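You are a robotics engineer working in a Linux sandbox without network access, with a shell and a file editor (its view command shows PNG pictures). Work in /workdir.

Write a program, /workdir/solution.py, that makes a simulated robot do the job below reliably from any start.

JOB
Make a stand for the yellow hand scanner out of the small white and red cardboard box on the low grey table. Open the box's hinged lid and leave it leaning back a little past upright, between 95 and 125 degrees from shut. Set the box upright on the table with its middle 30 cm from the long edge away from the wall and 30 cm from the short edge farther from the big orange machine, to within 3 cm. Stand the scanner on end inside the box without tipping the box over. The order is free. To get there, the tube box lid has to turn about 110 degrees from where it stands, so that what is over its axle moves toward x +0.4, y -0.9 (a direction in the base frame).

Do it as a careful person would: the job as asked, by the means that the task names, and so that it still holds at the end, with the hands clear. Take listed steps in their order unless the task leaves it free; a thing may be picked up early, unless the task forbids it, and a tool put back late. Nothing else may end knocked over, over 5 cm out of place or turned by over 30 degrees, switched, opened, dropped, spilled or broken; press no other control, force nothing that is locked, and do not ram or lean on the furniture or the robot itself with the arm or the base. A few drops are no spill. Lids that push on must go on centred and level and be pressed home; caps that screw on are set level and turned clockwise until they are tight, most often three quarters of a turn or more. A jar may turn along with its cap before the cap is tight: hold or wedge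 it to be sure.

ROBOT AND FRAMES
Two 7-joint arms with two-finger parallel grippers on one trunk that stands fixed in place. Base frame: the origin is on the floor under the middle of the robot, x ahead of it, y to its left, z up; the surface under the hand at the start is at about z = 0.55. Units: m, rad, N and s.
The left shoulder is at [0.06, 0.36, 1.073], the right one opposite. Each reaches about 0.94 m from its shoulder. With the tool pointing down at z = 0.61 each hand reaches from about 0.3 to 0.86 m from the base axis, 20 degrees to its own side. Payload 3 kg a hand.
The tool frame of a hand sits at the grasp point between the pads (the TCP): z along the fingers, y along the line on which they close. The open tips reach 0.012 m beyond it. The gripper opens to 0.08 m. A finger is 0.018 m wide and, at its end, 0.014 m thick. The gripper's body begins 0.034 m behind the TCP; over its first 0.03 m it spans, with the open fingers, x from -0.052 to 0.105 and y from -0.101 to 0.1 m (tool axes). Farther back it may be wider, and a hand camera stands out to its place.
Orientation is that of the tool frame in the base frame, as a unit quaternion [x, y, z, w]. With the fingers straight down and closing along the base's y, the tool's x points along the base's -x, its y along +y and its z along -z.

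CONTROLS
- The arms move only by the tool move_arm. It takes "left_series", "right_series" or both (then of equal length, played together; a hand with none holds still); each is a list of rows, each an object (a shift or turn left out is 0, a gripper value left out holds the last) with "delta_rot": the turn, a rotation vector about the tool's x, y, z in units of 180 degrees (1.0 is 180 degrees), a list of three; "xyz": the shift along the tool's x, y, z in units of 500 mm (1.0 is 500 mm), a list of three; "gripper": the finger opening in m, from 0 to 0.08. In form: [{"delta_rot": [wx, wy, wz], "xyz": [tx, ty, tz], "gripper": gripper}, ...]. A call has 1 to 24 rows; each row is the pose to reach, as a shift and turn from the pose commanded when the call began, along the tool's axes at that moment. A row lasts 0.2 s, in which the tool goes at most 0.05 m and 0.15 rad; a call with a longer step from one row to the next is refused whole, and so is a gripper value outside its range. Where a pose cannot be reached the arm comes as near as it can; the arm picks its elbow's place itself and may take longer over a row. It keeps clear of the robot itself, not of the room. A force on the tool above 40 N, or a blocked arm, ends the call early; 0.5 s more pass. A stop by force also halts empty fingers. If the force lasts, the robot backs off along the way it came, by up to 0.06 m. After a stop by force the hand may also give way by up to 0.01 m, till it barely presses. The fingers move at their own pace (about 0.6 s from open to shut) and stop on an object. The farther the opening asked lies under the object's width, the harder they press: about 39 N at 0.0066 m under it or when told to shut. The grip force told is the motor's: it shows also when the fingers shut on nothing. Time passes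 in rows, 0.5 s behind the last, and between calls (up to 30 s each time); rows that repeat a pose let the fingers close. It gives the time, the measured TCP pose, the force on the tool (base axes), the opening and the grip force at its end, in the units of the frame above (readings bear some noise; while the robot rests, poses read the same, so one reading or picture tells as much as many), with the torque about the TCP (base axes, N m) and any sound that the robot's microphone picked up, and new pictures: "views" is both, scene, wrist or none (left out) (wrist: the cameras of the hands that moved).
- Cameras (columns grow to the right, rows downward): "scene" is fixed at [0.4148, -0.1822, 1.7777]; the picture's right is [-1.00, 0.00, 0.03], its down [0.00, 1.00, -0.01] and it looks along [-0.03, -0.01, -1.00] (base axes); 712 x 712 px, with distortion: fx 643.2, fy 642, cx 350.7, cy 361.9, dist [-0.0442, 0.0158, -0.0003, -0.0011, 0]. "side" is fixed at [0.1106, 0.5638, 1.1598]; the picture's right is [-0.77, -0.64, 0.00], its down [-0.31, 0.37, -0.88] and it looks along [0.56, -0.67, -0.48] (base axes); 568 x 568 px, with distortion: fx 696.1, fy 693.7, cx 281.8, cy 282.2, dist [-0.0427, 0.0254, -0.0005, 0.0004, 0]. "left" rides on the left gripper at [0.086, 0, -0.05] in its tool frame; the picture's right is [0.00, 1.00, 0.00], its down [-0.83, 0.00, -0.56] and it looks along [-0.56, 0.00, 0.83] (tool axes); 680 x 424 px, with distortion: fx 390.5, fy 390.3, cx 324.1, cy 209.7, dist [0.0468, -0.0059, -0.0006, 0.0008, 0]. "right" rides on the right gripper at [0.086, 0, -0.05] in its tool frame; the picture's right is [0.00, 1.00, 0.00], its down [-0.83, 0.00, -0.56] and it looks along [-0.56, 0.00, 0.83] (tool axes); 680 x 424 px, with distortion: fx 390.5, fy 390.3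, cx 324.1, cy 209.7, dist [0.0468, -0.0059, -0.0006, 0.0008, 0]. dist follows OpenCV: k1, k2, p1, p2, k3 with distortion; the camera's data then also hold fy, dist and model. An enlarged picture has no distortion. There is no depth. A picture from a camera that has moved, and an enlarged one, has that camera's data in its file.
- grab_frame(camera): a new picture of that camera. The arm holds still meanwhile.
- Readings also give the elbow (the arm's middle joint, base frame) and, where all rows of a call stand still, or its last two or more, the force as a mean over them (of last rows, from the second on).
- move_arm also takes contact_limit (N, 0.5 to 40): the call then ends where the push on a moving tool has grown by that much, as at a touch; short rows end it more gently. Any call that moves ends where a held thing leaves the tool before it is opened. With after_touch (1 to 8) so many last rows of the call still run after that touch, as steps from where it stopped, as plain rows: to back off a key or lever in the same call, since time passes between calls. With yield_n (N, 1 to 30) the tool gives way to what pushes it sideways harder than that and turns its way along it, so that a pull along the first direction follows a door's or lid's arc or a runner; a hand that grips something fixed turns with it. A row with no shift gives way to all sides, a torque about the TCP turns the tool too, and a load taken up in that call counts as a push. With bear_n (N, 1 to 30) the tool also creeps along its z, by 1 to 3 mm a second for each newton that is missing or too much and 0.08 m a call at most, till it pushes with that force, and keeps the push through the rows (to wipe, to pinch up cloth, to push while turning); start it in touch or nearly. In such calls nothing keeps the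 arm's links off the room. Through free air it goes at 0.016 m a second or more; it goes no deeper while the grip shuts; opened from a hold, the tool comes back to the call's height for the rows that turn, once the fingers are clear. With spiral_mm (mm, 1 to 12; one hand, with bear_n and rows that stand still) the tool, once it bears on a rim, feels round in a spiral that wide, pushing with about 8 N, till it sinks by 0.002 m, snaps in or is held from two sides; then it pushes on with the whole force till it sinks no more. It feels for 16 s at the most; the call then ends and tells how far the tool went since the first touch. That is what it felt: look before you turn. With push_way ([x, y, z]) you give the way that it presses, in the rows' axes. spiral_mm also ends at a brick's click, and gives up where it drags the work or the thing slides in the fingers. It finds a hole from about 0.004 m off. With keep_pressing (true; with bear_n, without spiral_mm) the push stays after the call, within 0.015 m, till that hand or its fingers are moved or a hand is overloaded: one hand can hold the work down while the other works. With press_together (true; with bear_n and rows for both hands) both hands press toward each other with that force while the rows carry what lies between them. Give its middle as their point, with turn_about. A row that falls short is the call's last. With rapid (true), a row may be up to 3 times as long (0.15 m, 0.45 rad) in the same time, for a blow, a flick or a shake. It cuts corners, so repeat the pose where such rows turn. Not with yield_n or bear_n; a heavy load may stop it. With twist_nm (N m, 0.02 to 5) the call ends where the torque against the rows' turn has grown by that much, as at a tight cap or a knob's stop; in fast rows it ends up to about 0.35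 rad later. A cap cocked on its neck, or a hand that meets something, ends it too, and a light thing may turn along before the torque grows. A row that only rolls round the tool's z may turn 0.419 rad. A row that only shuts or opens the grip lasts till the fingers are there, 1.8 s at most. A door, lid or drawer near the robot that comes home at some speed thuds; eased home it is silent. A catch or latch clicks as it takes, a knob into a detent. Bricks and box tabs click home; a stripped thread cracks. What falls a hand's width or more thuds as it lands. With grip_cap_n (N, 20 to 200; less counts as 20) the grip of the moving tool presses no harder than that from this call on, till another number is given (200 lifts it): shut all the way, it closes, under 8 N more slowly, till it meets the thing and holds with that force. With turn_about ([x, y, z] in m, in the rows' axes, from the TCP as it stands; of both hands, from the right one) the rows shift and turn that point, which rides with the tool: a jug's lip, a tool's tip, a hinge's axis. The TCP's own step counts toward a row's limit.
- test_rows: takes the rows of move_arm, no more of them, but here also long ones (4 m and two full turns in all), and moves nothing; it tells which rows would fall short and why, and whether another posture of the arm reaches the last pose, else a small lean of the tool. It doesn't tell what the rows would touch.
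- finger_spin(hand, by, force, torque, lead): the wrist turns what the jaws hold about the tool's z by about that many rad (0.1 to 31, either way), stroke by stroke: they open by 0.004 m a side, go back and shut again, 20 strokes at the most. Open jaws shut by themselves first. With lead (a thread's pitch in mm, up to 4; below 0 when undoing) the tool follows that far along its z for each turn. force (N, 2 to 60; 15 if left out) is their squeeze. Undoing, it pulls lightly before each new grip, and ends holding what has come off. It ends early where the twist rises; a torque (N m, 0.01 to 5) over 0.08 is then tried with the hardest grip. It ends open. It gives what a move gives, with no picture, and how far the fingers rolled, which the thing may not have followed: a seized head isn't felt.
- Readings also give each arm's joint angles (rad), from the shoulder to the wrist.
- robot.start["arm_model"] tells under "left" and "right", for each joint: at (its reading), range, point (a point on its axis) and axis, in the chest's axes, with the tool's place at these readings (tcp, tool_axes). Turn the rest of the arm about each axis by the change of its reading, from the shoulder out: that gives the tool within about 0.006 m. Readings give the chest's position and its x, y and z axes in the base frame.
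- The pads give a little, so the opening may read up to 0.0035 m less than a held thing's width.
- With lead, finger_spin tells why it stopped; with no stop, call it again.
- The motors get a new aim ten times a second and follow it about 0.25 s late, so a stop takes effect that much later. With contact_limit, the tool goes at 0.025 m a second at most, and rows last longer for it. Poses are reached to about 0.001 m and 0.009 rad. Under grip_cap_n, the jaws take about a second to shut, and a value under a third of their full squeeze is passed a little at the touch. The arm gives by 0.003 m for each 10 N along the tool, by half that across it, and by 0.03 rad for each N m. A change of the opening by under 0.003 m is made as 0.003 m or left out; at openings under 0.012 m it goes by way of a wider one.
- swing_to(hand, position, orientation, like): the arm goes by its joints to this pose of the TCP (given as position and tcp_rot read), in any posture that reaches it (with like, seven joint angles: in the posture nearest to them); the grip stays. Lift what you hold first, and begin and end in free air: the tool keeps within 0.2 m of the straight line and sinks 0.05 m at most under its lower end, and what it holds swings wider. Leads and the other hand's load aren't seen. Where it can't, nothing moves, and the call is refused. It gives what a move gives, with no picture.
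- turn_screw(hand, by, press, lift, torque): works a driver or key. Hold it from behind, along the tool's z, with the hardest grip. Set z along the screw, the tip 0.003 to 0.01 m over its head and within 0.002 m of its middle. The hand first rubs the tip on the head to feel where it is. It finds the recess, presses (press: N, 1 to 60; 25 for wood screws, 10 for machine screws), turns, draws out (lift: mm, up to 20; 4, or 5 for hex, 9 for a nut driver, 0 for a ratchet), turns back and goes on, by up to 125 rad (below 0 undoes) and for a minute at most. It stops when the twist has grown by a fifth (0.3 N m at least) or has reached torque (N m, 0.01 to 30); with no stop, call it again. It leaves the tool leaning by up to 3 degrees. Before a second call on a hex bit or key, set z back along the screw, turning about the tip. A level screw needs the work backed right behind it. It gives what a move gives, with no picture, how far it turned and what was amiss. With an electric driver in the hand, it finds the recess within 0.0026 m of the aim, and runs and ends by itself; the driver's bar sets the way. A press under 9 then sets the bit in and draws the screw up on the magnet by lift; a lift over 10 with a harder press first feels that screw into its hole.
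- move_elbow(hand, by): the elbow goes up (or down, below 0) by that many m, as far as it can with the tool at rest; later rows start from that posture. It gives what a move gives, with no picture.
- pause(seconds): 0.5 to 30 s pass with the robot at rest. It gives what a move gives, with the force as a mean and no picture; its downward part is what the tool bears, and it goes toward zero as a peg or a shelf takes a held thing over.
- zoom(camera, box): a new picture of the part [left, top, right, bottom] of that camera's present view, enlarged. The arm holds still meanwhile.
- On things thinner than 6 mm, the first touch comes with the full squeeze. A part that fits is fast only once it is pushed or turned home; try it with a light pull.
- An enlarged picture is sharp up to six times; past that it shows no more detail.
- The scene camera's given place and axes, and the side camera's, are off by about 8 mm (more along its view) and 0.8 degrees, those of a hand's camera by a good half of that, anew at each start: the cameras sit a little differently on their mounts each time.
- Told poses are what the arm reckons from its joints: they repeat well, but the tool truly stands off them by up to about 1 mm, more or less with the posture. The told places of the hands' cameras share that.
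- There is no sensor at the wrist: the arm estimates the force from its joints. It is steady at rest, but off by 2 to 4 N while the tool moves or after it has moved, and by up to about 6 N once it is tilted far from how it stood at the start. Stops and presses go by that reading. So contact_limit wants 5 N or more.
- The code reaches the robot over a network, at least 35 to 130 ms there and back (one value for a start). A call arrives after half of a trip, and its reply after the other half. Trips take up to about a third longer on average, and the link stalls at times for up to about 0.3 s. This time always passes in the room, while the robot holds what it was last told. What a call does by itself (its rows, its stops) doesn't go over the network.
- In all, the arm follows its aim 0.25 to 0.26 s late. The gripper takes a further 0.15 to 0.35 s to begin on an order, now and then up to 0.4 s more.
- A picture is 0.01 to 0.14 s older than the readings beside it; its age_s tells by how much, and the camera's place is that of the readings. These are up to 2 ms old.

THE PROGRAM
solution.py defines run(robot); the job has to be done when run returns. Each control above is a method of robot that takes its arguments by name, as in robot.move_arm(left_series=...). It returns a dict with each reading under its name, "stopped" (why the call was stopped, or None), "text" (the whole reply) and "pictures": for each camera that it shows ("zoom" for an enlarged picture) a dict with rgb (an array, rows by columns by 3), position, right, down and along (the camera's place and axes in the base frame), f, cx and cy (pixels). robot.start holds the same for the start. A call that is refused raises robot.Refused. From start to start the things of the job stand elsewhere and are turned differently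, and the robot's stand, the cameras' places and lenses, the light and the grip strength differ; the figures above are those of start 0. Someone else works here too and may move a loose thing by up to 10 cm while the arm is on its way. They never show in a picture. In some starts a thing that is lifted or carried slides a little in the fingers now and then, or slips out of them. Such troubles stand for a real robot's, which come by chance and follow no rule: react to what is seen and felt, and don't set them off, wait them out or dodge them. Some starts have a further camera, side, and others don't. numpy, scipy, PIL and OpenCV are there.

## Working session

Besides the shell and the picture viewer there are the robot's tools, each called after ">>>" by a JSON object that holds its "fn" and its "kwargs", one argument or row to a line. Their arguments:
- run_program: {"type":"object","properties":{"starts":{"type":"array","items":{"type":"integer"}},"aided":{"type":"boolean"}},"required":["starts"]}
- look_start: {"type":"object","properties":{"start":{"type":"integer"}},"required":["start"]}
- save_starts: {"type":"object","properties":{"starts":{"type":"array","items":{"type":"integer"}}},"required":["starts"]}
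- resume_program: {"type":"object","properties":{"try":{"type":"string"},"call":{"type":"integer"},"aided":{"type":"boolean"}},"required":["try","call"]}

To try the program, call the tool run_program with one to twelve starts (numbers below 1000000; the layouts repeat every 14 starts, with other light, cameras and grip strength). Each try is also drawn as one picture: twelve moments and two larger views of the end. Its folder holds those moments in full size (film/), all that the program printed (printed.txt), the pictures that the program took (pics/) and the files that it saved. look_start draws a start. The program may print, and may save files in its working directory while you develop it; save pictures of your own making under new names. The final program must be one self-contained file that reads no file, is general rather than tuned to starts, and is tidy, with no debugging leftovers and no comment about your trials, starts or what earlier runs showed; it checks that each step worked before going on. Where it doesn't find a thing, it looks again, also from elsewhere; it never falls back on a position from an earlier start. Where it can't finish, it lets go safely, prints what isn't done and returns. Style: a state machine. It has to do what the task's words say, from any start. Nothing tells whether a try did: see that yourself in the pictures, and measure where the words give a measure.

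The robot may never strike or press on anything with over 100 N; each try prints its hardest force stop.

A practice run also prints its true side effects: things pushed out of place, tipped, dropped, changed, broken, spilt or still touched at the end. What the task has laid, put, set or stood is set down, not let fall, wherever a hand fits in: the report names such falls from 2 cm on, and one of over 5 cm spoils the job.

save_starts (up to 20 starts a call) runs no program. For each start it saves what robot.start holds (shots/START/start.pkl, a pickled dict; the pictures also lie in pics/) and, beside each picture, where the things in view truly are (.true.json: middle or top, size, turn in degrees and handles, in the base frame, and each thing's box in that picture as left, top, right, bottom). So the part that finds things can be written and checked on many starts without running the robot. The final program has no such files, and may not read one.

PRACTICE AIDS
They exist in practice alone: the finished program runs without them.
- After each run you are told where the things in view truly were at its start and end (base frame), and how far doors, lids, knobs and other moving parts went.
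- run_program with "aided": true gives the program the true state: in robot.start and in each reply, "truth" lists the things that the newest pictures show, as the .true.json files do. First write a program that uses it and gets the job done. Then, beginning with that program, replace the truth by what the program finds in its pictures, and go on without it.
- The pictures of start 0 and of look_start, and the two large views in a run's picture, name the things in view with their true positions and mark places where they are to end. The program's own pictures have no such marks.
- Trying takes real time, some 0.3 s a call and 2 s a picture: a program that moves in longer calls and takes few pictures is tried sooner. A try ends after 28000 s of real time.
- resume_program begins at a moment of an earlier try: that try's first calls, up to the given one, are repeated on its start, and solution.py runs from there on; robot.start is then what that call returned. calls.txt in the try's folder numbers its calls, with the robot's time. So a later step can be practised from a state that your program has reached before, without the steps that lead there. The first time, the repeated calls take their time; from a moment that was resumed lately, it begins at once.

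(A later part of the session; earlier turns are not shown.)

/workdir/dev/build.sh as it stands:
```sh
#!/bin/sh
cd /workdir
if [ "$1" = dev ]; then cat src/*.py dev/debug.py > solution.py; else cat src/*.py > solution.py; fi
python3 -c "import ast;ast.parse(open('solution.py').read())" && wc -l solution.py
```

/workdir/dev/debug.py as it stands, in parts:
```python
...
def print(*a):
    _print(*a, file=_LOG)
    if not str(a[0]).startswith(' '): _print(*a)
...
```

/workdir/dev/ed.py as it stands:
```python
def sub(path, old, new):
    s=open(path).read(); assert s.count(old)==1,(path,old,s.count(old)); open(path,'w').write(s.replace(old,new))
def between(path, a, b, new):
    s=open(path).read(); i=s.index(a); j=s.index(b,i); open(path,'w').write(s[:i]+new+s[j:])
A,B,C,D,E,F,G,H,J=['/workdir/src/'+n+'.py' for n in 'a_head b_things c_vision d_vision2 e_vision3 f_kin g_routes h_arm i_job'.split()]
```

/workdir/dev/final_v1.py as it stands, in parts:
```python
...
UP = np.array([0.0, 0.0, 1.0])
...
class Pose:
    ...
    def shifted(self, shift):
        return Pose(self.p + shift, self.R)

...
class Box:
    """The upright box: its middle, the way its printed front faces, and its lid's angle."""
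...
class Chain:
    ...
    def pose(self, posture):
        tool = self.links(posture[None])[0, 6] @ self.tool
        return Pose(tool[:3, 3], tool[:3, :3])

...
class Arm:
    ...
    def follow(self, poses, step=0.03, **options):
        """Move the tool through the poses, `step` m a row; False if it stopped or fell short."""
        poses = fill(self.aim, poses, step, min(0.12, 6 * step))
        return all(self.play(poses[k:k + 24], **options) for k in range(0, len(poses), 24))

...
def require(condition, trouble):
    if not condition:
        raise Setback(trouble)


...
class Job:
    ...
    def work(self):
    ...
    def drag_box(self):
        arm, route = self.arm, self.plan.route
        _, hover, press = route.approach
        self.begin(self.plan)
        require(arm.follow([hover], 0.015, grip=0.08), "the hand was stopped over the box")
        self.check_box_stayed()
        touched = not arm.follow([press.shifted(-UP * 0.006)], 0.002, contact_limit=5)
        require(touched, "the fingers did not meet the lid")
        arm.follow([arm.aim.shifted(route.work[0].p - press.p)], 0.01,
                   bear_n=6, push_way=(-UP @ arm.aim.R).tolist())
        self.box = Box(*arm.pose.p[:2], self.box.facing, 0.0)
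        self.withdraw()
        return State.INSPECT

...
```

>>> {"fn": "resume_program", "kwargs": {
  "try": "017_start62",
  "call": 28
}}

```text
start 62: the program ran to its end; ended at 56 s after 0 calls; force stops 1, the hardest at 40 N; side effects: tubebox a lid is still touched; picture: runs/021_start62/film.png
truly, at the start (base frame, m): tube box lid middle [0.609, -0.228, 0.646], turned to -0.0 degrees (shut 0.0, open 150.0); tube box middle [0.609, -0.227, 0.597], turned -16.0 degrees; low table top [0.6, -0.18, 0.55], turned -180.0 degrees; hand scanner middle [0.418, 0.028, 0.568], turned -105.0 degrees; banded blank bundle middle [0.781, -0.439, 1.03], turned -88.0 degrees; banded blank bundle middle [0.789, -0.437, 0.966], turned -87.0 degrees; banded blank bundle middle [0.785, -0.433, 1.094], turned -87.0 degrees; banded blank bundle middle [0.789, -0.463, 0.902], turned -94.0 degrees; banded blank bundle middle [0.788, -0.457, 0.838], turned -92.0 degrees; scanner button middle [0.417, 0.023, 0.582], slid to -0.0 (shut 0.0, open 0.003); banded blank bundle middle [0.78, -0.467, 0.774], turned -90.0 degrees; banded blank bundle middle [0.42, -0.405, 0.587], turned -102.0 degrees; banded blank bundle middle [0.79, -0.458, 0.71], turned -90.0 degrees
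truly, at the end (base frame, m): tube box lid middle [0.609, -0.228, 0.646], turned to -0.0 degrees (shut 0.0, open 150.0); tube box middle [0.609, -0.227, 0.597], turned -16.0 degrees; low table top [0.6, -0.18, 0.55], turned -180.0 degrees; hand scanner middle [0.418, 0.028, 0.568], turned -105.0 degrees; banded blank bundle middle [0.42, -0.405, 0.587], turned -102.0 degrees; banded blank bundle middle [0.779, -0.46, 0.646], turned -93.0 degrees; banded blank bundle middle [0.79, -0.458, 0.71], turned -90.0 degrees; banded blank bundle middle [0.784, -0.473, 0.582], turned -88.0 degrees; banded blank bundle middle [0.78, -0.467, 0.774], turned -90.0 degrees; scanner button middle [0.417, 0.023, 0.582], slid to -0.0 (shut 0.0, open 0.003); banded blank bundle middle [0.788, -0.457, 0.838], turned -92.0 degrees; banded blank bundle middle [0.789, -0.463, 0.902], turned -94.0 degrees; banded blank bundle middle [0.789, -0.437, 0.966], turned -87.0 degrees
truly, parts that move: tube box lid turns from 0 (shut) to 150 (open) degrees: -0 at the start, -0 to -0 on the way, -0 at the end; scanner button slides from 0 (shut) to 3 (open) mm: -0 at the start, -0 to -0 on the way, -0 at the end
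time: 56.4
right_position: [0.6104, -0.2204, 0.6587]
right_tcp_rot: [0.261, 0.965, 0.0, -0.001]
right_wrist_force: [0.8, 0.3, 0.0]
right_ft_torque: [-0.14, 0.03, 0.01]
right_grip_width: 0.08
right_grip_force: 0.1
right_joint angles: [0.204, 0.874, 0.033, 1.99, -0.089, 0.279, 0.838]
right_elbow: [0.3491, -0.2972, 1.212]
right joints allow a turn about the tool's z of: [1.92, -5.061]
stops so far: 1, the hardest at 40 N
stopped in row 3 (right hand): the force on the tool passed its limit at 40 N (the readings are from after the stop); the commanded pose is now the measured one
```

```bash
cd /workdir && cp dev/final_v1.py solution.py
```

```text
(no output)
```

```bash
cd /workdir && cat > solution.py <<'EOF'
import numpy as np
from scipy.spatial.transform import Rotation as Ro
def run(robot):
    R=Ro.from_quat(robot.start["right_tcp_rot"]).as_matrix()
    def go(ds,**k):
        r=robot.move_arm(right_series=[{"xyz":(R.T@np.array(d)/0.5).tolist()} for d in ds],**k)
        print(ds[-1],k,r["right_position"],r["right_wrist_force"],r["stopped"]); return r
    for _ in range(3): go([[0,0,-0.001]]*2)
    w=np.array([0.0025,0.0097,0])
    for _ in range(4): go([(w*k).round(4).tolist() for k in (1,2,3)])
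    go([[0,0,0.003]]*2)
    for _ in range(3): go([[0,0,0]]*2,bear_n=6)
    go([[0,0,0.01]]*2)
EOF
```

```text
(no output)
```

>>> {"fn": "resume_program", "kwargs": {
  "try": "017_start62",
  "call": 27
}}

```text
start 62: the program ran to its end; ended at 69 s after 12 calls; force stops 0; side effects: none; picture: runs/022_start62/film.png
truly, at the start (base frame, m): tube box lid middle [0.609, -0.228, 0.646], turned to -0.0 degrees (shut 0.0, open 150.0); tube box middle [0.609, -0.227, 0.597], turned -16.0 degrees; low table top [0.6, -0.18, 0.55], turned -180.0 degrees; hand scanner middle [0.418, 0.028, 0.568], turned -105.0 degrees; banded blank bundle middle [0.781, -0.439, 1.03], turned -88.0 degrees; banded blank bundle middle [0.789, -0.437, 0.966], turned -87.0 degrees; banded blank bundle middle [0.785, -0.433, 1.094], turned -87.0 degrees; banded blank bundle middle [0.789, -0.463, 0.902], turned -94.0 degrees; banded blank bundle middle [0.788, -0.457, 0.838], turned -92.0 degrees; scanner button middle [0.417, 0.023, 0.582], slid to -0.0 (shut 0.0, open 0.003); banded blank bundle middle [0.78, -0.467, 0.774], turned -90.0 degrees; banded blank bundle middle [0.42, -0.405, 0.587], turned -102.0 degrees; banded blank bundle middle [0.79, -0.458, 0.71], turned -90.0 degrees
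truly, at the end (base frame, m): tube box lid middle [0.639, -0.115, 0.646], turned to -0.0 degrees (shut 0.0, open 150.0); tube box middle [0.64, -0.114, 0.597], turned -15.0 degrees; low table top [0.6, -0.18, 0.55], turned -180.0 degrees; hand scanner middle [0.418, 0.028, 0.568], turned -105.0 degrees; tubebox top [0.64, -0.114, 0.553], turned -15.0 degrees; scanner button middle [0.417, 0.023, 0.582], slid to -0.0 (shut 0.0, open 0.003); banded blank bundle middle [0.42, -0.405, 0.587], turned -102.0 degrees; banded blank bundle middle [0.779, -0.46, 0.646], turned -93.0 degrees; banded blank bundle middle [0.79, -0.458, 0.71], turned -90.0 degrees; banded blank bundle middle [0.78, -0.467, 0.774], turned -90.0 degrees; banded blank bundle middle [0.784, -0.473, 0.582], turned -88.0 degrees; banded blank bundle middle [0.788, -0.457, 0.838], turned -92.0 degrees; banded blank bundle middle [0.789, -0.463, 0.902], turned -94.0 degrees
truly, parts that move: tube box lid turns from 0 (shut) to 150 (open) degrees: -0 at the start, -0 to -0 on the way, -0 at the end; scanner button slides from 0 (shut) to 3 (open) mm: -0 at the start, -0 to -0 on the way, -0 at the end
[0, 0, -0.001] {} [0.609, -0.2264, 0.6587] [0.4, 0.4, 3.1] None
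[0, 0, -0.001] {} [0.609, -0.2264, 0.6587] [-0.6, 0.1, 5.7] None
[0, 0, -0.001] {} [0.6091, -0.2263, 0.6586] [-1.6, -0.1, 7.9] None
[0.0075, 0.0291, 0.0] {} [0.6172, -0.1983, 0.6589] [0.0, -2.2, 6.6] None
[0.0075, 0.0291, 0.0] {} [0.6251, -0.1687, 0.6587] [1.7, -1.5, 5.6] None
[0.0075, 0.0291, 0.0] {} [0.6316, -0.1397, 0.6587] [0.2, -1.3, 6.8] None
[0.0075, 0.0291, 0.0] {} [0.6393, -0.1099, 0.6585] [-0.4, -2.0, 6.9] None
[0, 0, 0.003] {} [0.6379, -0.1099, 0.6586] [0.2, 0.1, 0.4] None
[0, 0, 0] {'bear_n': 6} [0.6389, -0.1097, 0.6586] [-1.8, -1.1, 6.2] None
[0, 0, 0] {'bear_n': 6} [0.6389, -0.1097, 0.6586] [-1.6, -1.0, 6.1] None
[0, 0, 0] {'bear_n': 6} [0.639, -0.1097, 0.6586] [-1.4, -1.0, 6.1] None
[0, 0, 0.01] {} [0.6388, -0.1096, 0.6663] [-0.3, 0.9, -1.1] None
```

```bash
cd /workdir && cp dev/final_v1.py solution.py
```

```text
(no output)
```

```bash
cd /workdir && cat > /tmp/e7.py <<'EOF'
import sys; sys.path.insert(0,'dev')
from ed import *
sub(J,'''        arm.follow([arm.aim.shifted(route.work[0].p - press.p)], 0.01,
                   bear_n=6, push_way=(-UP @ arm.aim.R).tolist())
        self.box = Box(*arm.pose.p[:2], self.box.facing, 0.0)
''','''        pressed = arm.aim.shifted(-UP * 0.003)  # The arm gives, which makes a light, even push.
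        arrived = arm.follow([pressed, pressed, pressed.shifted(route.work[0].p - press.p)], 0.01)
        self.box = Box(*arm.pose.p[:2], self.box.facing, 0.0)
        require(arrived, "the box did not come all the way")
''')
EOF
python3 /tmp/e7.py && dev/build.sh && awk 'length>100' solution.py | wc -l; cp solution.py dev/final_v2.py; diff dev/final_v1.py dev/final_v2.py
```

```text
1680 solution.py
0
1549,1550c1549,1550
<         arm.follow([arm.aim.shifted(route.work[0].p - press.p)], 0.01,
<                    bear_n=6, push_way=(-UP @ arm.aim.R).tolist())
---
>         pressed = arm.aim.shifted(-UP * 0.003)  # The arm gives, which makes a light, even push.
>         arrived = arm.follow([pressed, pressed, pressed.shifted(route.work[0].p - press.p)], 0.01)
1551a1552
>         require(arrived, "the box did not come all the way")
```

>>> {"fn": "run_program", "kwargs": {
  "starts": [72,73,74,75,76,77,78,79,80,81,82,83],
  "aided": false
}}

```text
start 72: the program ran to its end; ended at 193 s after 124 calls; force stops 0; side effects: none; picture: runs/023_start72/film.png
truly, at the start (base frame, m): tube box lid middle [0.505, -0.034, 0.646], turned to -0.0 degrees (shut 0.0, open 150.0); tube box middle [0.504, -0.033, 0.597], turned 55.0 degrees; low table top [0.65, -0.18, 0.55], turned -180.0 degrees; hand scanner middle [0.61, 0.177, 0.568], turned -9.0 degrees; banded blank bundle middle [0.839, -0.437, 0.966], turned -87.0 degrees; banded blank bundle middle [0.839, -0.463, 0.902], turned -94.0 degrees; banded blank bundle middle [0.838, -0.457, 0.838], turned -92.0 degrees; banded blank bundle middle [0.831, -0.439, 1.03], turned -88.0 degrees; banded blank bundle middle [0.83, -0.467, 0.774], turned -90.0 degrees; banded blank bundle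 middle [0.835, -0.433, 1.094], turned -87.0 degrees; scanner button middle [0.615, 0.176, 0.582], slid to -0.0 (shut 0.0, open 0.003); banded blank bundle middle [0.84, -0.458, 0.71], turned -90.0 degrees; banded blank bundle middle [0.47, -0.405, 0.587], turned -102.0 degrees; banded blank bundle middle [0.829, -0.46, 0.646], turned -93.0 degrees; banded blank bundle middle [0.834, -0.473, 0.582], turned -88.0 degrees
truly, at the end (base frame, m): tube box lid middle [0.654, 0.023, 0.696], turned to 110.6 degrees (shut 0.0, open 150.0); tube box middle [0.651, -0.052, 0.597], turned -2.0 degrees; low table top [0.65, -0.18, 0.55], turned -180.0 degrees; hand scanner middle [0.65, -0.055, 0.632], turned -91.0 degrees; tubebox top [0.651, -0.052, 0.553], turned -2.0 degrees; tube filler air valve middle [0.33, -0.865, 0.934], turned to 90.0 degrees (shut 0.0, open 90.0); banded blank bundle middle [0.45, -0.825, 0.745], turned -176.0 degrees; banded blank bundle middle [0.47, -0.405, 0.587], turned -102.0 degrees; banded blank bundle middle [0.831, -0.439, 1.03], turned -88.0 degrees; banded blank bundle middle [0.839, -0.437, 0.966], turned -87.0 degrees; banded blank bundle middle [0.835, -0.433, 1.094], turned -87.0 degrees
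truly, parts that move: tube box lid turns from 0 (shut) to 150 (open) degrees: -0 at the start, -0 to 110.6 on the way, 110.6 at the end; scanner button slides from 0 (shut) to 3 (open) mm: -0 at the start, -0 to -0 on the way, -0 at the end; tube filler air valve turns from 0 (shut) to 90 (open) degrees: 90 at the start, 90 to 90 on the way, 90 at the end
Setback in PICK_SCANNER: the scanner has been moved
Done: the scanner stands in the open box, and the box is at its place.

start 73: the program ran to its end; ended at 161 s after 100 calls; force stops 0; side effects: none; picture: runs/023_start73/film.png
truly, at the start (base frame, m): tube box lid middle [0.592, 0.063, 0.646], turned to -0.0 degrees (shut 0.0, open 150.0); tube box middle [0.593, 0.062, 0.597], turned -119.0 degrees; low table top [0.6, -0.23, 0.55], turned -180.0 degrees; hand scanner middle [0.348, -0.114, 0.568], turned 112.0 degrees; banded blank bundle middle [0.789, -0.487, 0.966], turned -87.0 degrees; banded blank bundle middle [0.781, -0.489, 1.03], turned -88.0 degrees; banded blank bundle middle [0.789, -0.513, 0.902], turned -94.0 degrees; banded blank bundle middle [0.785, -0.483, 1.094], turned -87.0 degrees; banded blank bundle middle [0.788, -0.507, 0.838], turned -92.0 degrees; banded blank bundle middle [0.78, -0.517, 0.774], turned -90.0 degrees; scanner button middle [0.346, -0.109, 0.582], slid to -0.0 (shut 0.0, open 0.003); banded blank bundle middle [0.42, -0.455, 0.587], turned -102.0 degrees; banded blank bundle middle [0.79, -0.508, 0.71], turned -90.0 degrees
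truly, at the end (base frame, m): tube box lid middle [0.606, -0.028, 0.696], turned to 111.7 degrees (shut 0.0, open 150.0); tube box middle [0.599, -0.104, 0.597], turned -5.0 degrees; low table top [0.6, -0.23, 0.55], turned -180.0 degrees; hand scanner middle [0.599, -0.106, 0.632], turned -94.0 degrees; banded blank bundle middle [0.781, -0.489, 1.03], turned -88.0 degrees; banded blank bundle middle [0.789, -0.487, 0.966], turned -87.0 degrees; banded blank bundle middle [0.785, -0.483, 1.094], turned -87.0 degrees; banded blank bundle middle [0.789, -0.513, 0.902], turned -94.0 degrees; banded blank bundle middle [0.42, -0.455, 0.587], turned -102.0 degrees; banded blank bundle middle [0.788, -0.507, 0.838], turned -92.0 degrees; tube filler air valve middle [0.28, -0.915, 0.934], turned to 90.0 degrees (shut 0.0, open 90.0); banded blank bundle middle [0.78, -0.517, 0.774], turned -90.0 degrees
truly, parts that move: tube box lid turns from 0 (shut) to 150 (open) degrees: -0 at the start, -0 to 111.7 on the way, 111.7 at the end; scanner button slides from 0 (shut) to 3 (open) mm: -0 at the start, -0 to -0 on the way, -0 at the end; tube filler air valve turns from 0 (shut) to 90 (open) degrees: 90 at the start, 90 to 90 on the way, 90 at the end
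Done: the scanner stands in the open box, and the box is at its place.

start 74: the program ran to its end; ended at 173 s after 107 calls; force stops 0; side effects: none; picture: runs/023_start74/film.png
truly, at the start (base frame, m): tube box lid middle [0.641, -0.252, 0.646], turned to -0.0 degrees (shut 0.0, open 150.0); tube box middle [0.642, -0.253, 0.597], turned -130.0 degrees; low table top [0.55, -0.28, 0.55], turned -180.0 degrees; hand scanner middle [0.378, 0.068, 0.568], turned 47.0 degrees; banded blank bundle middle [0.739, -0.563, 0.902], turned -94.0 degrees; banded blank bundle middle [0.739, -0.537, 0.966], turned -87.0 degrees; banded blank bundle middle [0.738, -0.557, 0.838], turned -92.0 degrees; banded blank bundle middle [0.731, -0.539, 1.03], turned -88.0 degrees; banded blank bundle middle [0.73, -0.567, 0.774], turned -90.0 degrees; banded blank bundle middle [0.735, -0.533, 1.094], turned -87.0 degrees; banded blank bundle middle [0.74, -0.558, 0.71], turned -90.0 degrees; banded blank bundle middle [0.37, -0.505, 0.587], turned -102.0 degrees; scanner button middle [0.381, 0.072, 0.582], slid to -0.0 (shut 0.0, open 0.003); banded blank bundle middle [0.729, -0.56, 0.646], turned -93.0 degrees; banded blank bundle middle [0.734, -0.573, 0.582], turned -88.0 degrees
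truly, at the end (base frame, m): tube box lid middle [0.583, -0.083, 0.697], turned to 110.2 degrees (shut 0.0, open 150.0); tube box middle [0.549, -0.149, 0.597], turned -27.0 degrees; low table top [0.55, -0.28, 0.55], turned -180.0 degrees; hand scanner middle [0.543, -0.16, 0.632], turned -115.0 degrees; tubebox top [0.549, -0.149, 0.553], turned -27.0 degrees; banded blank bundle middle [0.731, -0.539, 1.03], turned -88.0 degrees; banded blank bundle middle [0.739, -0.537, 0.966], turned -87.0 degrees; banded blank bundle middle [0.735, -0.533, 1.094], turned -87.0 degrees; banded blank bundle middle [0.739, -0.563, 0.902], turned -94.0 degrees; banded blank bundle middle [0.738, -0.557, 0.838], turned -92.0 degrees; banded blank bundle middle [0.73, -0.567, 0.774], turned -90.0 degrees; banded blank bundle middle [0.37, -0.505, 0.587], turned -102.0 degrees
truly, parts that move: tube box lid turns from 0 (shut) to 150 (open) degrees: -0 at the start, -0 to 110.2 on the way, 110.2 at the end; scanner button slides from 0 (shut) to 3 (open) mm: -0 at the start, -0 to -0 on the way, -0 at the end
Done: the scanner stands in the open box, and the box is at its place.

start 75: the program ran to its end; ended at 208 s after 132 calls; force stops 0; side effects: none; picture: runs/023_start75/film.png
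truly, at the start (base frame, m): tube box lid middle [0.577, -0.217, 0.646], turned to -0.0 degrees (shut 0.0, open 150.0); tube box middle [0.579, -0.216, 0.597], turned -75.0 degrees; low table top [0.65, -0.23, 0.55], turned 180.0 degrees; hand scanner middle [0.475, 0.123, 0.568], turned 72.0 degrees; banded blank bundle middle [0.839, -0.488, 0.966], turned -87.0 degrees; banded blank bundle middle [0.831, -0.49, 1.03], turned -88.0 degrees; banded blank bundle middle [0.838, -0.513, 0.902], turned -94.0 degrees; banded blank bundle middle [0.834, -0.483, 1.094], turned -87.0 degrees; banded blank bundle middle [0.838, -0.508, 0.838], turned -92.0 degrees; banded blank bundle middle [0.83, -0.517, 0.774], turned -90.0 degrees; scanner button middle [0.477, 0.128, 0.582], slid to -0.0 (shut 0.0, open 0.003); banded blank bundle middle [0.84, -0.508, 0.71], turned -90.0 degrees; banded blank bundle middle [0.47, -0.455, 0.587], turned -102.0 degrees; banded blank bundle middle [0.829, -0.511, 0.646], turned -93.0 degrees
truly, at the end (base frame, m): tube box lid middle [0.659, -0.032, 0.698], turned to 104.9 degrees (shut 0.0, open 150.0); tube box middle [0.651, -0.1, 0.597], turned -6.0 degrees; low table top [0.65, -0.23, 0.55], turned 180.0 degrees; hand scanner middle [0.652, -0.101, 0.632], turned -97.0 degrees; tubebox top [0.651, -0.1, 0.553], turned -6.0 degrees; banded blank bundle middle [0.47, -0.455, 0.587], turned -102.0 degrees; tube filler air valve middle [0.33, -0.916, 0.934], turned to 90.0 degrees (shut 0.0, open 90.0); banded blank bundle middle [0.831, -0.49, 1.03], turned -88.0 degrees; banded blank bundle middle [0.839, -0.488, 0.966], turned -87.0 degrees; banded blank bundle middle [0.834, -0.483, 1.094], turned -87.0 degrees
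truly, parts that move: tube box lid turns from 0 (shut) to 150 (open) degrees: -0 at the start, -0 to 104.9 on the way, 104.9 at the end; scanner button slides from 0 (shut) to 3 (open) mm: -0 at the start, -0 to -0 on the way, -0 at the end; tube filler air valve turns from 0 (shut) to 90 (open) degrees: 90 at the start, 90 to 90 on the way, 90 at the end
Setback in STAND_SCANNER: the arm was stopped on its way
Done: the scanner stands in the open box, and the box is at its place.

start 76: the program ran to its end; ended at 341 s after 224 calls; force stops 0; side effects: none; picture: runs/023_start76/film.png
truly, at the start (base frame, m): tube box lid middle [0.609, -0.228, 0.646], turned to -0.0 degrees (shut 0.0, open 150.0); tube box middle [0.609, -0.227, 0.597], turned -16.0 degrees; low table top [0.6, -0.18, 0.55], turned -180.0 degrees; hand scanner middle [0.418, 0.028, 0.568], turned -105.0 degrees; banded blank bundle middle [0.781, -0.439, 1.03], turned -88.0 degrees; banded blank bundle middle [0.789, -0.437, 0.966], turned -87.0 degrees; banded blank bundle middle [0.789, -0.463, 0.902], turned -94.0 degrees; banded blank bundle middle [0.785, -0.433, 1.094], turned -87.0 degrees; banded blank bundle middle [0.788, -0.457, 0.838], turned -92.0 degrees; banded blank bundle middle [0.78, -0.467, 0.774], turned -90.0 degrees; scanner button middle [0.417, 0.023, 0.582], slid to -0.0 (shut 0.0, open 0.003); banded blank bundle middle [0.42, -0.405, 0.587], turned -102.0 degrees; banded blank bundle middle [0.79, -0.458, 0.71], turned -90.0 degrees; banded blank bundle middle [0.779, -0.46, 0.646], turned -93.0 degrees
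truly, at the end (base frame, m): tube box lid middle [0.627, 0.021, 0.697], turned to 110.1 degrees (shut 0.0, open 150.0); tube box middle [0.602, -0.049, 0.597], turned -20.0 degrees; low table top [0.6, -0.18, 0.55], turned -180.0 degrees; hand scanner middle [0.595, -0.059, 0.632], turned 149.0 degrees; tubebox top [0.602, -0.049, 0.553], turned -20.0 degrees; banded blank bundle middle [0.781, -0.439, 1.03], turned -88.0 degrees; tube filler air valve middle [0.28, -0.865, 0.934], turned to 90.0 degrees (shut 0.0, open 90.0); banded blank bundle middle [0.789, -0.437, 0.966], turned -87.0 degrees; banded blank bundle middle [0.785, -0.433, 1.094], turned -87.0 degrees; banded blank bundle middle [0.789, -0.463, 0.902], turned -94.0 degrees; banded blank bundle middle [0.4, -0.825, 0.745], turned -176.0 degrees; banded blank bundle middle [0.788, -0.457, 0.838], turned -92.0 degrees; banded blank bundle middle [0.42, -0.405, 0.587], turned -102.0 degrees; banded blank bundle middle [0.78, -0.467, 0.774], turned -90.0 degrees
truly, parts that move: tube box lid turns from 0 (shut) to 150 (open) degrees: -0 at the start, -0 to 110.1 on the way, 110.1 at the end; scanner button slides from 0 (shut) to 3 (open) mm: -0 at the start, -0 to -0 on the way, -0 at the end; tube filler air valve turns from 0 (shut) to 90 (open) degrees: 90 at the start, 90 to 90 on the way, 90 at the end
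Setback in PICK_SCANNER: the scanner has been moved
Setback in STAND_SCANNER: the arm was stopped on its way
Setback in PICK_SCANNER: the scanner did not come up
Setback in STAND_SCANNER: the arm was stopped on its way
Done: the scanner stands in the open box, and the box is at its place.

start 77: the program ran to its end; ended at 240 s after 131 calls; force stops 0; side effects: none; picture: runs/023_start77/film.png
truly, at the start (base frame, m): tube box lid middle [0.387, -0.028, 0.646], turned to -0.0 degrees (shut 0.0, open 150.0); tube box middle [0.387, -0.029, 0.597], turned 178.0 degrees; low table top [0.6, -0.18, 0.55], turned 180.0 degrees; hand scanner middle [0.53, 0.138, 0.568], turned 75.0 degrees; banded blank bundle middle [0.781, -0.44, 1.03], turned -88.0 degrees; banded blank bundle middle [0.789, -0.438, 0.966], turned -87.0 degrees; scanner button middle [0.531, 0.143, 0.582], slid to -0.0 (shut 0.0, open 0.003); banded blank bundle middle [0.784, -0.433, 1.094], turned -87.0 degrees; banded blank bundle middle [0.788, -0.463, 0.902], turned -94.0 degrees; banded blank bundle middle [0.788, -0.458, 0.838], turned -92.0 degrees; banded blank bundle middle [0.78, -0.467, 0.774], turned -90.0 degrees
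truly, at the end (base frame, m): tube box lid middle [0.618, -0.122, 0.697], turned to 109.5 degrees (shut 0.0, open 150.0); tube box middle [0.602, -0.05, 0.597], turned -167.0 degrees; low table top [0.6, -0.18, 0.55], turned 180.0 degrees; hand scanner middle [0.596, -0.03, 0.632], turned 102.0 degrees; tubebox top [0.602, -0.05, 0.553], turned -167.0 degrees; banded blank bundle middle [0.781, -0.44, 1.03], turned -88.0 degrees; tube filler air valve middle [0.28, -0.865, 0.934], turned to 90.0 degrees (shut 0.0, open 90.0); banded blank bundle middle [0.789, -0.438, 0.966], turned -87.0 degrees; banded blank bundle middle [0.784, -0.433, 1.094], turned -87.0 degrees; banded blank bundle middle [0.788, -0.463, 0.902], turned -94.0 degrees; banded blank bundle middle [0.4, -0.825, 0.745], turned -176.0 degrees; banded blank bundle middle [0.788, -0.458, 0.838], turned -92.0 degrees; banded blank bundle middle [0.42, -0.405, 0.587], turned -102.0 degrees; banded blank bundle middle [0.78, -0.467, 0.774], turned -90.0 degrees
truly, parts that move: tube box lid turns from 0 (shut) to 150 (open) degrees: -0 at the start, -0 to 109.5 on the way, 109.5 at the end; scanner button slides from 0 (shut) to 3 (open) mm: -0 at the start, -0 to -0 on the way, -0 at the end; tube filler air valve turns from 0 (shut) to 90 (open) degrees: 90 at the start, 90 to 90 on the way, 90 at the end
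Done: the scanner stands in the open box, and the box is at its place.

start 78: the program ran to its end; ended at 237 s after 151 calls; force stops 0; side effects: none; picture: runs/023_start78/film.png
truly, at the start (base frame, m): tube box lid middle [0.368, -0.222, 0.646], turned to -0.0 degrees (shut 0.0, open 150.0); tube box middle [0.367, -0.222, 0.597], turned 101.0 degrees; low table top [0.6, -0.23, 0.55], turned -180.0 degrees; hand scanner middle [0.433, 0.137, 0.568], turned 172.0 degrees; banded blank bundle middle [0.781, -0.489, 1.03], turned -88.0 degrees; banded blank bundle middle [0.789, -0.487, 0.966], turned -87.0 degrees; banded blank bundle middle [0.789, -0.513, 0.902], turned -94.0 degrees; banded blank bundle middle [0.785, -0.483, 1.094], turned -87.0 degrees; banded blank bundle middle [0.788, -0.507, 0.838], turned -92.0 degrees; banded blank bundle middle [0.78, -0.517, 0.774], turned -90.0 degrees; banded blank bundle middle [0.42, -0.455, 0.587], turned -102.0 degrees; scanner button middle [0.428, 0.138, 0.582], slid to -0.0 (shut 0.0, open 0.003); tube filler air valve middle [0.28, -0.915, 0.934], turned to 90.0 degrees (shut 0.0, open 90.0); banded blank bundle middle [0.4, -0.875, 0.745], turned -176.0 degrees; banded blank bundle middle [0.79, -0.508, 0.71], turned -90.0 degrees
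truly, at the end (base frame, m): tube box lid middle [0.564, -0.164, 0.697], turned to 110.1 degrees (shut 0.0, open 150.0); tube box middle [0.601, -0.1, 0.597], turned 150.0 degrees; low table top [0.6, -0.23, 0.55], turned -180.0 degrees; hand scanner middle [0.603, -0.097, 0.632], turned 59.0 degrees; tubebox top [0.601, -0.1, 0.553], turned 150.0 degrees; banded blank bundle middle [0.781, -0.489, 1.03], turned -88.0 degrees; banded blank bundle middle [0.789, -0.487, 0.966], turned -87.0 degrees; banded blank bundle middle [0.785, -0.483, 1.094], turned -87.0 degrees; banded blank bundle middle [0.789, -0.513, 0.902], turned -94.0 degrees; banded blank bundle middle [0.42, -0.455, 0.587], turned -102.0 degrees; banded blank bundle middle [0.788, -0.507, 0.838], turned -92.0 degrees; tube filler air valve middle [0.28, -0.915, 0.934], turned to 90.0 degrees (shut 0.0, open 90.0); banded blank bundle middle [0.78, -0.517, 0.774], turned -90.0 degrees
truly, parts that move: tube box lid turns from 0 (shut) to 150 (open) degrees: -0 at the start, -0 to 110.1 on the way, 110.1 at the end; scanner button slides from 0 (shut) to 3 (open) mm: -0 at the start, -0 to -0 on the way, -0 at the end; tube filler air valve turns from 0 (shut) to 90 (open) degrees: 90 at the start, 90 to 90 on the way, 90 at the end
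Done: the scanner stands in the open box, and the box is at its place.

start 79: the program ran to its end; ended at 224 s after 140 calls; force stops 0; side effects: none; picture: runs/023_start79/film.png
truly, at the start (base frame, m): tube box lid middle [0.427, -0.17, 0.646], turned to -0.0 degrees (shut 0.0, open 150.0); tube box middle [0.427, -0.169, 0.597], turned -8.0 degrees; low table top [0.6, -0.23, 0.55], turned -180.0 degrees; hand scanner middle [0.362, 0.041, 0.568], turned 7.0 degrees; banded blank bundle middle [0.42, -0.455, 0.587], turned -102.0 degrees; banded blank bundle middle [0.789, -0.487, 0.966], turned -87.0 degrees; banded blank bundle middle [0.781, -0.489, 1.03], turned -88.0 degrees; banded blank bundle middle [0.789, -0.513, 0.902], turned -94.0 degrees; banded blank bundle middle [0.788, -0.507, 0.838], turned -92.0 degrees; banded blank bundle middle [0.78, -0.517, 0.774], turned -90.0 degrees; banded blank bundle middle [0.785, -0.483, 1.094], turned -87.0 degrees; banded blank bundle middle [0.79, -0.508, 0.71], turned -90.0 degrees
truly, at the end (base frame, m): tube box lid middle [0.627, -0.034, 0.697], turned to 108.8 degrees (shut 0.0, open 150.0); tube box middle [0.597, -0.1, 0.597], turned -24.0 degrees; low table top [0.6, -0.23, 0.55], turned -180.0 degrees; hand scanner middle [0.596, -0.102, 0.632], turned -113.0 degrees; tubebox top [0.597, -0.1, 0.553], turned -24.0 degrees; banded blank bundle middle [0.781, -0.489, 1.03], turned -88.0 degrees; banded blank bundle middle [0.789, -0.487, 0.966], turned -87.0 degrees; banded blank bundle middle [0.785, -0.483, 1.094], turned -87.0 degrees; banded blank bundle middle [0.789, -0.513, 0.902], turned -94.0 degrees; banded blank bundle middle [0.42, -0.455, 0.587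], turned -102.0 degrees; banded blank bundle middle [0.788, -0.507, 0.838], turned -92.0 degrees; banded blank bundle middle [0.78, -0.517, 0.774], turned -90.0 degrees
truly, parts that move: tube box lid turns from 0 (shut) to 150 (open) degrees: -0 at the start, -0 to 108.8 on the way, 108.8 at the end; scanner button slides from 0 (shut) to 3 (open) mm: -0 at the start, -0 to -0 on the way, -0 at the end
Setback in OPEN_LID: the box has been moved
Setback in STAND_SCANNER: the arm was stopped on its way
Done: the scanner stands in the open box, and the box is at its place.

start 80: the program ran to its end; ended at 162 s after 98 calls; force stops 0; side effects: none; picture: runs/023_start80/film.png
truly, at the start (base frame, m): tube box lid middle [0.678, -0.038, 0.646], turned to -0.0 degrees (shut 0.0, open 150.0); tube box middle [0.678, -0.039, 0.597], turned -176.0 degrees; low table top [0.6, -0.28, 0.55], turned 180.0 degrees; hand scanner middle [0.446, 0.013, 0.568], turned -141.0 degrees; banded blank bundle middle [0.789, -0.538, 0.966], turned -87.0 degrees; banded blank bundle middle [0.781, -0.54, 1.03], turned -88.0 degrees; banded blank bundle middle [0.788, -0.563, 0.902], turned -94.0 degrees; banded blank bundle middle [0.788, -0.558, 0.838], turned -92.0 degrees; banded blank bundle middle [0.78, -0.567, 0.774], turned -90.0 degrees; scanner button middle [0.442, 0.01, 0.582], slid to -0.0 (shut 0.0, open 0.003); banded blank bundle middle [0.79, -0.558, 0.71], turned -90.0 degrees; banded blank bundle middle [0.779, -0.561, 0.646], turned -93.0 degrees; banded blank bundle middle [0.42, -0.505, 0.587], turned -102.0 degrees
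truly, at the end (base frame, m): tube box lid middle [0.579, -0.231, 0.697], turned to 110.0 degrees (shut 0.0, open 150.0); tube box middle [0.597, -0.159, 0.597], turned 166.0 degrees; low table top [0.6, -0.28, 0.55], turned 180.0 degrees; hand scanner middle [0.599, -0.156, 0.632], turned 75.0 degrees; tubebox top [0.597, -0.159, 0.553], turned 166.0 degrees; banded blank bundle middle [0.781, -0.54, 1.03], turned -88.0 degrees; banded blank bundle middle [0.789, -0.538, 0.966], turned -87.0 degrees; banded blank bundle middle [0.788, -0.563, 0.902], turned -94.0 degrees; banded blank bundle middle [0.42, -0.505, 0.587], turned -102.0 degrees; banded blank bundle middle [0.788, -0.558, 0.838], turned -92.0 degrees; banded blank bundle middle [0.78, -0.567, 0.774], turned -90.0 degrees
truly, parts that move: tube box lid turns from 0 (shut) to 150 (open) degrees: -0 at the start, -0 to 110 on the way, 110 at the end; scanner button slides from 0 (shut) to 3 (open) mm: -0 at the start, -0 to -0 on the way, -0 at the end
Done: the scanner stands in the open box, and the box is at its place.

start 81: the program ran to its end; ended at 171 s after 105 calls; force stops 0; side effects: none; picture: runs/023_start81/film.png
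truly, at the start (base frame, m): tube box lid middle [0.408, -0.039, 0.646], turned to -0.0 degrees (shut 0.0, open 150.0); tube box middle [0.407, -0.04, 0.597], turned 137.0 degrees; low table top [0.6, -0.23, 0.55], turned -180.0 degrees; hand scanner middle [0.669, 0.11, 0.568], turned 116.0 degrees; banded blank bundle middle [0.788, -0.507, 0.838], turned -92.0 degrees; banded blank bundle middle [0.789, -0.487, 0.966], turned -87.0 degrees; banded blank bundle middle [0.789, -0.513, 0.902], turned -94.0 degrees; banded blank bundle middle [0.78, -0.517, 0.774], turned -90.0 degrees; banded blank bundle middle [0.781, -0.489, 1.03], turned -88.0 degrees; banded blank bundle middle [0.79, -0.508, 0.71], turned -90.0 degrees; banded blank bundle middle [0.785, -0.483, 1.094], turned -87.0 degrees; banded blank bundle middle [0.779, -0.51, 0.646], turned -93.0 degrees; banded blank bundle middle [0.42, -0.455, 0.587], turned -102.0 degrees; banded blank bundle middle [0.784, -0.523, 0.582], turned -88.0 degrees; scanner button middle [0.667, 0.114, 0.582], slid to -0.0 (shut 0.0, open 0.003)
truly, at the end (base frame, m): tube box lid middle [0.588, -0.172, 0.697], turned to 108.9 degrees (shut 0.0, open 150.0); tube box middle [0.601, -0.1, 0.597], turned 170.0 degrees; low table top [0.6, -0.23, 0.55], turned -180.0 degrees; hand scanner middle [0.604, -0.08, 0.632], turned 78.0 degrees; tubebox top [0.601, -0.1, 0.553], turned 170.0 degrees; banded blank bundle middle [0.781, -0.489, 1.03], turned -88.0 degrees; banded blank bundle middle [0.789, -0.487, 0.966], turned -87.0 degrees; banded blank bundle middle [0.785, -0.483, 1.094], turned -87.0 degrees; banded blank bundle middle [0.789, -0.513, 0.902], turned -94.0 degrees; banded blank bundle middle [0.42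, -0.455, 0.587], turned -102.0 degrees; banded blank bundle middle [0.788, -0.507, 0.838], turned -92.0 degrees; tube filler air valve middle [0.28, -0.915, 0.934], turned to 90.0 degrees (shut 0.0, open 90.0); banded blank bundle middle [0.78, -0.517, 0.774], turned -90.0 degrees
truly, parts that move: tube box lid turns from 0 (shut) to 150 (open) degrees: -0 at the start, -0 to 109 on the way, 108.9 at the end; scanner button slides from 0 (shut) to 3 (open) mm: -0 at the start, -0 to -0 on the way, -0 at the end; tube filler air valve turns from 0 (shut) to 90 (open) degrees: 90 at the start, 90 to 90 on the way, 90 at the end
Done: the scanner stands in the open box, and the box is at its place.

start 82: the program ran to its end; ended at 205 s after 125 calls; force stops 0; side effects: none; picture: runs/023_start82/film.png
truly, at the start (base frame, m): tube box lid middle [0.609, -0.109, 0.646], turned to -0.0 degrees (shut 0.0, open 150.0); tube box middle [0.608, -0.108, 0.597], turned 31.0 degrees; low table top [0.65, -0.18, 0.55], turned -180.0 degrees; hand scanner middle [0.477, 0.182, 0.568], turned 117.0 degrees; banded blank bundle middle [0.47, -0.405, 0.587], turned -102.0 degrees; banded blank bundle middle [0.839, -0.437, 0.966], turned -87.0 degrees; banded blank bundle middle [0.839, -0.463, 0.902], turned -94.0 degrees; banded blank bundle middle [0.838, -0.457, 0.838], turned -92.0 degrees; banded blank bundle middle [0.831, -0.439, 1.03], turned -88.0 degrees; banded blank bundle middle [0.83, -0.467, 0.774], turned -90.0 degrees; banded blank bundle middle [0.835, -0.433, 1.094], turned -87.0 degrees; banded blank bundle middle [0.84, -0.458, 0.71], turned -90.0 degrees; scanner button middle [0.475, 0.186, 0.582], slid to -0.0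 (shut 0.0, open 0.003)
truly, at the end (base frame, m): tube box lid middle [0.622, -0.116, 0.698], turned to 105.6 degrees (shut 0.0, open 150.0); tube box middle [0.652, -0.052, 0.597], turned 155.0 degrees; low table top [0.65, -0.18, 0.55], turned -180.0 degrees; hand scanner middle [0.652, -0.05, 0.632], turned 65.0 degrees; tubebox top [0.652, -0.052, 0.553], turned 155.0 degrees; tube filler air valve middle [0.33, -0.865, 0.934], turned to 90.0 degrees (shut 0.0, open 90.0); banded blank bundle middle [0.45, -0.825, 0.745], turned -176.0 degrees; banded blank bundle middle [0.47, -0.405, 0.587], turned -102.0 degrees; banded blank bundle middle [0.831, -0.439, 1.03], turned -88.0 degrees; banded blank bundle middle [0.839, -0.437, 0.966], turned -87.0 degrees; banded blank bundle middle [0.835, -0.433, 1.094], turned -87.0 degrees
truly, parts that move: tube box lid turns from 0 (shut) to 150 (open) degrees: -0 at the start, -0 to 105.6 on the way, 105.6 at the end; scanner button slides from 0 (shut) to 3 (open) mm: -0 at the start, -0 to -0 on the way, -0 at the end; tube filler air valve turns from 0 (shut) to 90 (open) degrees: 90 at the start, 90 to 90 on the way, 90 at the end
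Done: the scanner stands in the open box, and the box is at its place.

start 83: the program ran to its end; ended at 194 s after 122 calls; force stops 0; side effects: none; picture: runs/023_start83/film.png
truly, at the start (base frame, m): tube box lid middle [0.626, -0.066, 0.646], turned to -0.0 degrees (shut 0.0, open 150.0); tube box middle [0.626, -0.065, 0.597], turned 18.0 degrees; low table top [0.55, -0.28, 0.55], turned -180.0 degrees; hand scanner middle [0.409, 0.002, 0.568], turned -26.0 degrees; banded blank bundle middle [0.739, -0.537, 0.966], turned -87.0 degrees; banded blank bundle middle [0.731, -0.539, 1.03], turned -88.0 degrees; banded blank bundle middle [0.735, -0.533, 1.094], turned -87.0 degrees; banded blank bundle middle [0.739, -0.563, 0.902], turned -94.0 degrees; banded blank bundle middle [0.738, -0.557, 0.838], turned -92.0 degrees; banded blank bundle middle [0.73, -0.567, 0.774], turned -90.0 degrees; banded blank bundle middle [0.74, -0.558, 0.71], turned -90.0 degrees; scanner button middle [0.413, 0.0, 0.582], slid to -0.0 (shut 0.0, open 0.003)
truly, at the end (base frame, m): tube box lid middle [0.583, -0.087, 0.696], turned to 110.8 degrees (shut 0.0, open 150.0); tube box middle [0.549, -0.153, 0.597], turned -27.0 degrees; low table top [0.55, -0.28, 0.55], turned -180.0 degrees; hand scanner middle [0.545, -0.159, 0.632], turned 62.0 degrees; tubebox top [0.549, -0.153, 0.553], turned -27.0 degrees; banded blank bundle middle [0.731, -0.539, 1.03], turned -88.0 degrees; banded blank bundle middle [0.739, -0.537, 0.966], turned -87.0 degrees; banded blank bundle middle [0.735, -0.533, 1.094], turned -87.0 degrees; banded blank bundle middle [0.739, -0.563, 0.902], turned -94.0 degrees; banded blank bundle middle [0.738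, -0.557, 0.838], turned -92.0 degrees; banded blank bundle middle [0.73, -0.567, 0.774], turned -90.0 degrees; banded blank bundle middle [0.37, -0.505, 0.587], turned -102.0 degrees
truly, parts that move: tube box lid turns from 0 (shut) to 150 (open) degrees: -0 at the start, -0 to 110.8 on the way, 110.8 at the end; scanner button slides from 0 (shut) to 3 (open) mm: -0 at the start, -0 to -0 on the way, -0 at the end
Setback in PICK_SCANNER: the scanner did not come up
Done: the scanner stands in the open box, and the box is at its place.
```

```bash
cd /workdir && cmp solution.py dev/final_v2.py && echo same && ls runs | tail -20 && for s in 75 76 79 83; do echo "=== $s"; ls runs/023_start$s; cat runs/023_start$s/printed.txt; done
```

```text
same
017_start69
017_start70
017_start71
018_start62
019_start62
020_start62
021_start62
022_start62
023_start72
023_start73
023_start74
023_start75
023_start76
023_start77
023_start78
023_start79
023_start80
023_start81
023_start82
023_start83
=== 75
calls.txt
film
film.png
pics
printed.txt
solution.py
Setback in STAND_SCANNER: the arm was stopped on its way
Done: the scanner stands in the open box, and the box is at its place.
=== 76
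calls.txt
film
film.png
pics
printed.txt
solution.py
Setback in PICK_SCANNER: the scanner has been moved
Setback in STAND_SCANNER: the arm was stopped on its way
Setback in PICK_SCANNER: the scanner did not come up
Setback in STAND_SCANNER: the arm was stopped on its way
Done: the scanner stands in the open box, and the box is at its place.
=== 79
calls.txt
film
film.png
pics
printed.txt
solution.py
Setback in OPEN_LID: the box has been moved
Setback in STAND_SCANNER: the arm was stopped on its way
Done: the scanner stands in the open box, and the box is at its place.
=== 83
calls.txt
film
film.png
pics
printed.txt
solution.py
Setback in PICK_SCANNER: the scanner did not come up
Done: the scanner stands in the open box, and the box is at its place.
```

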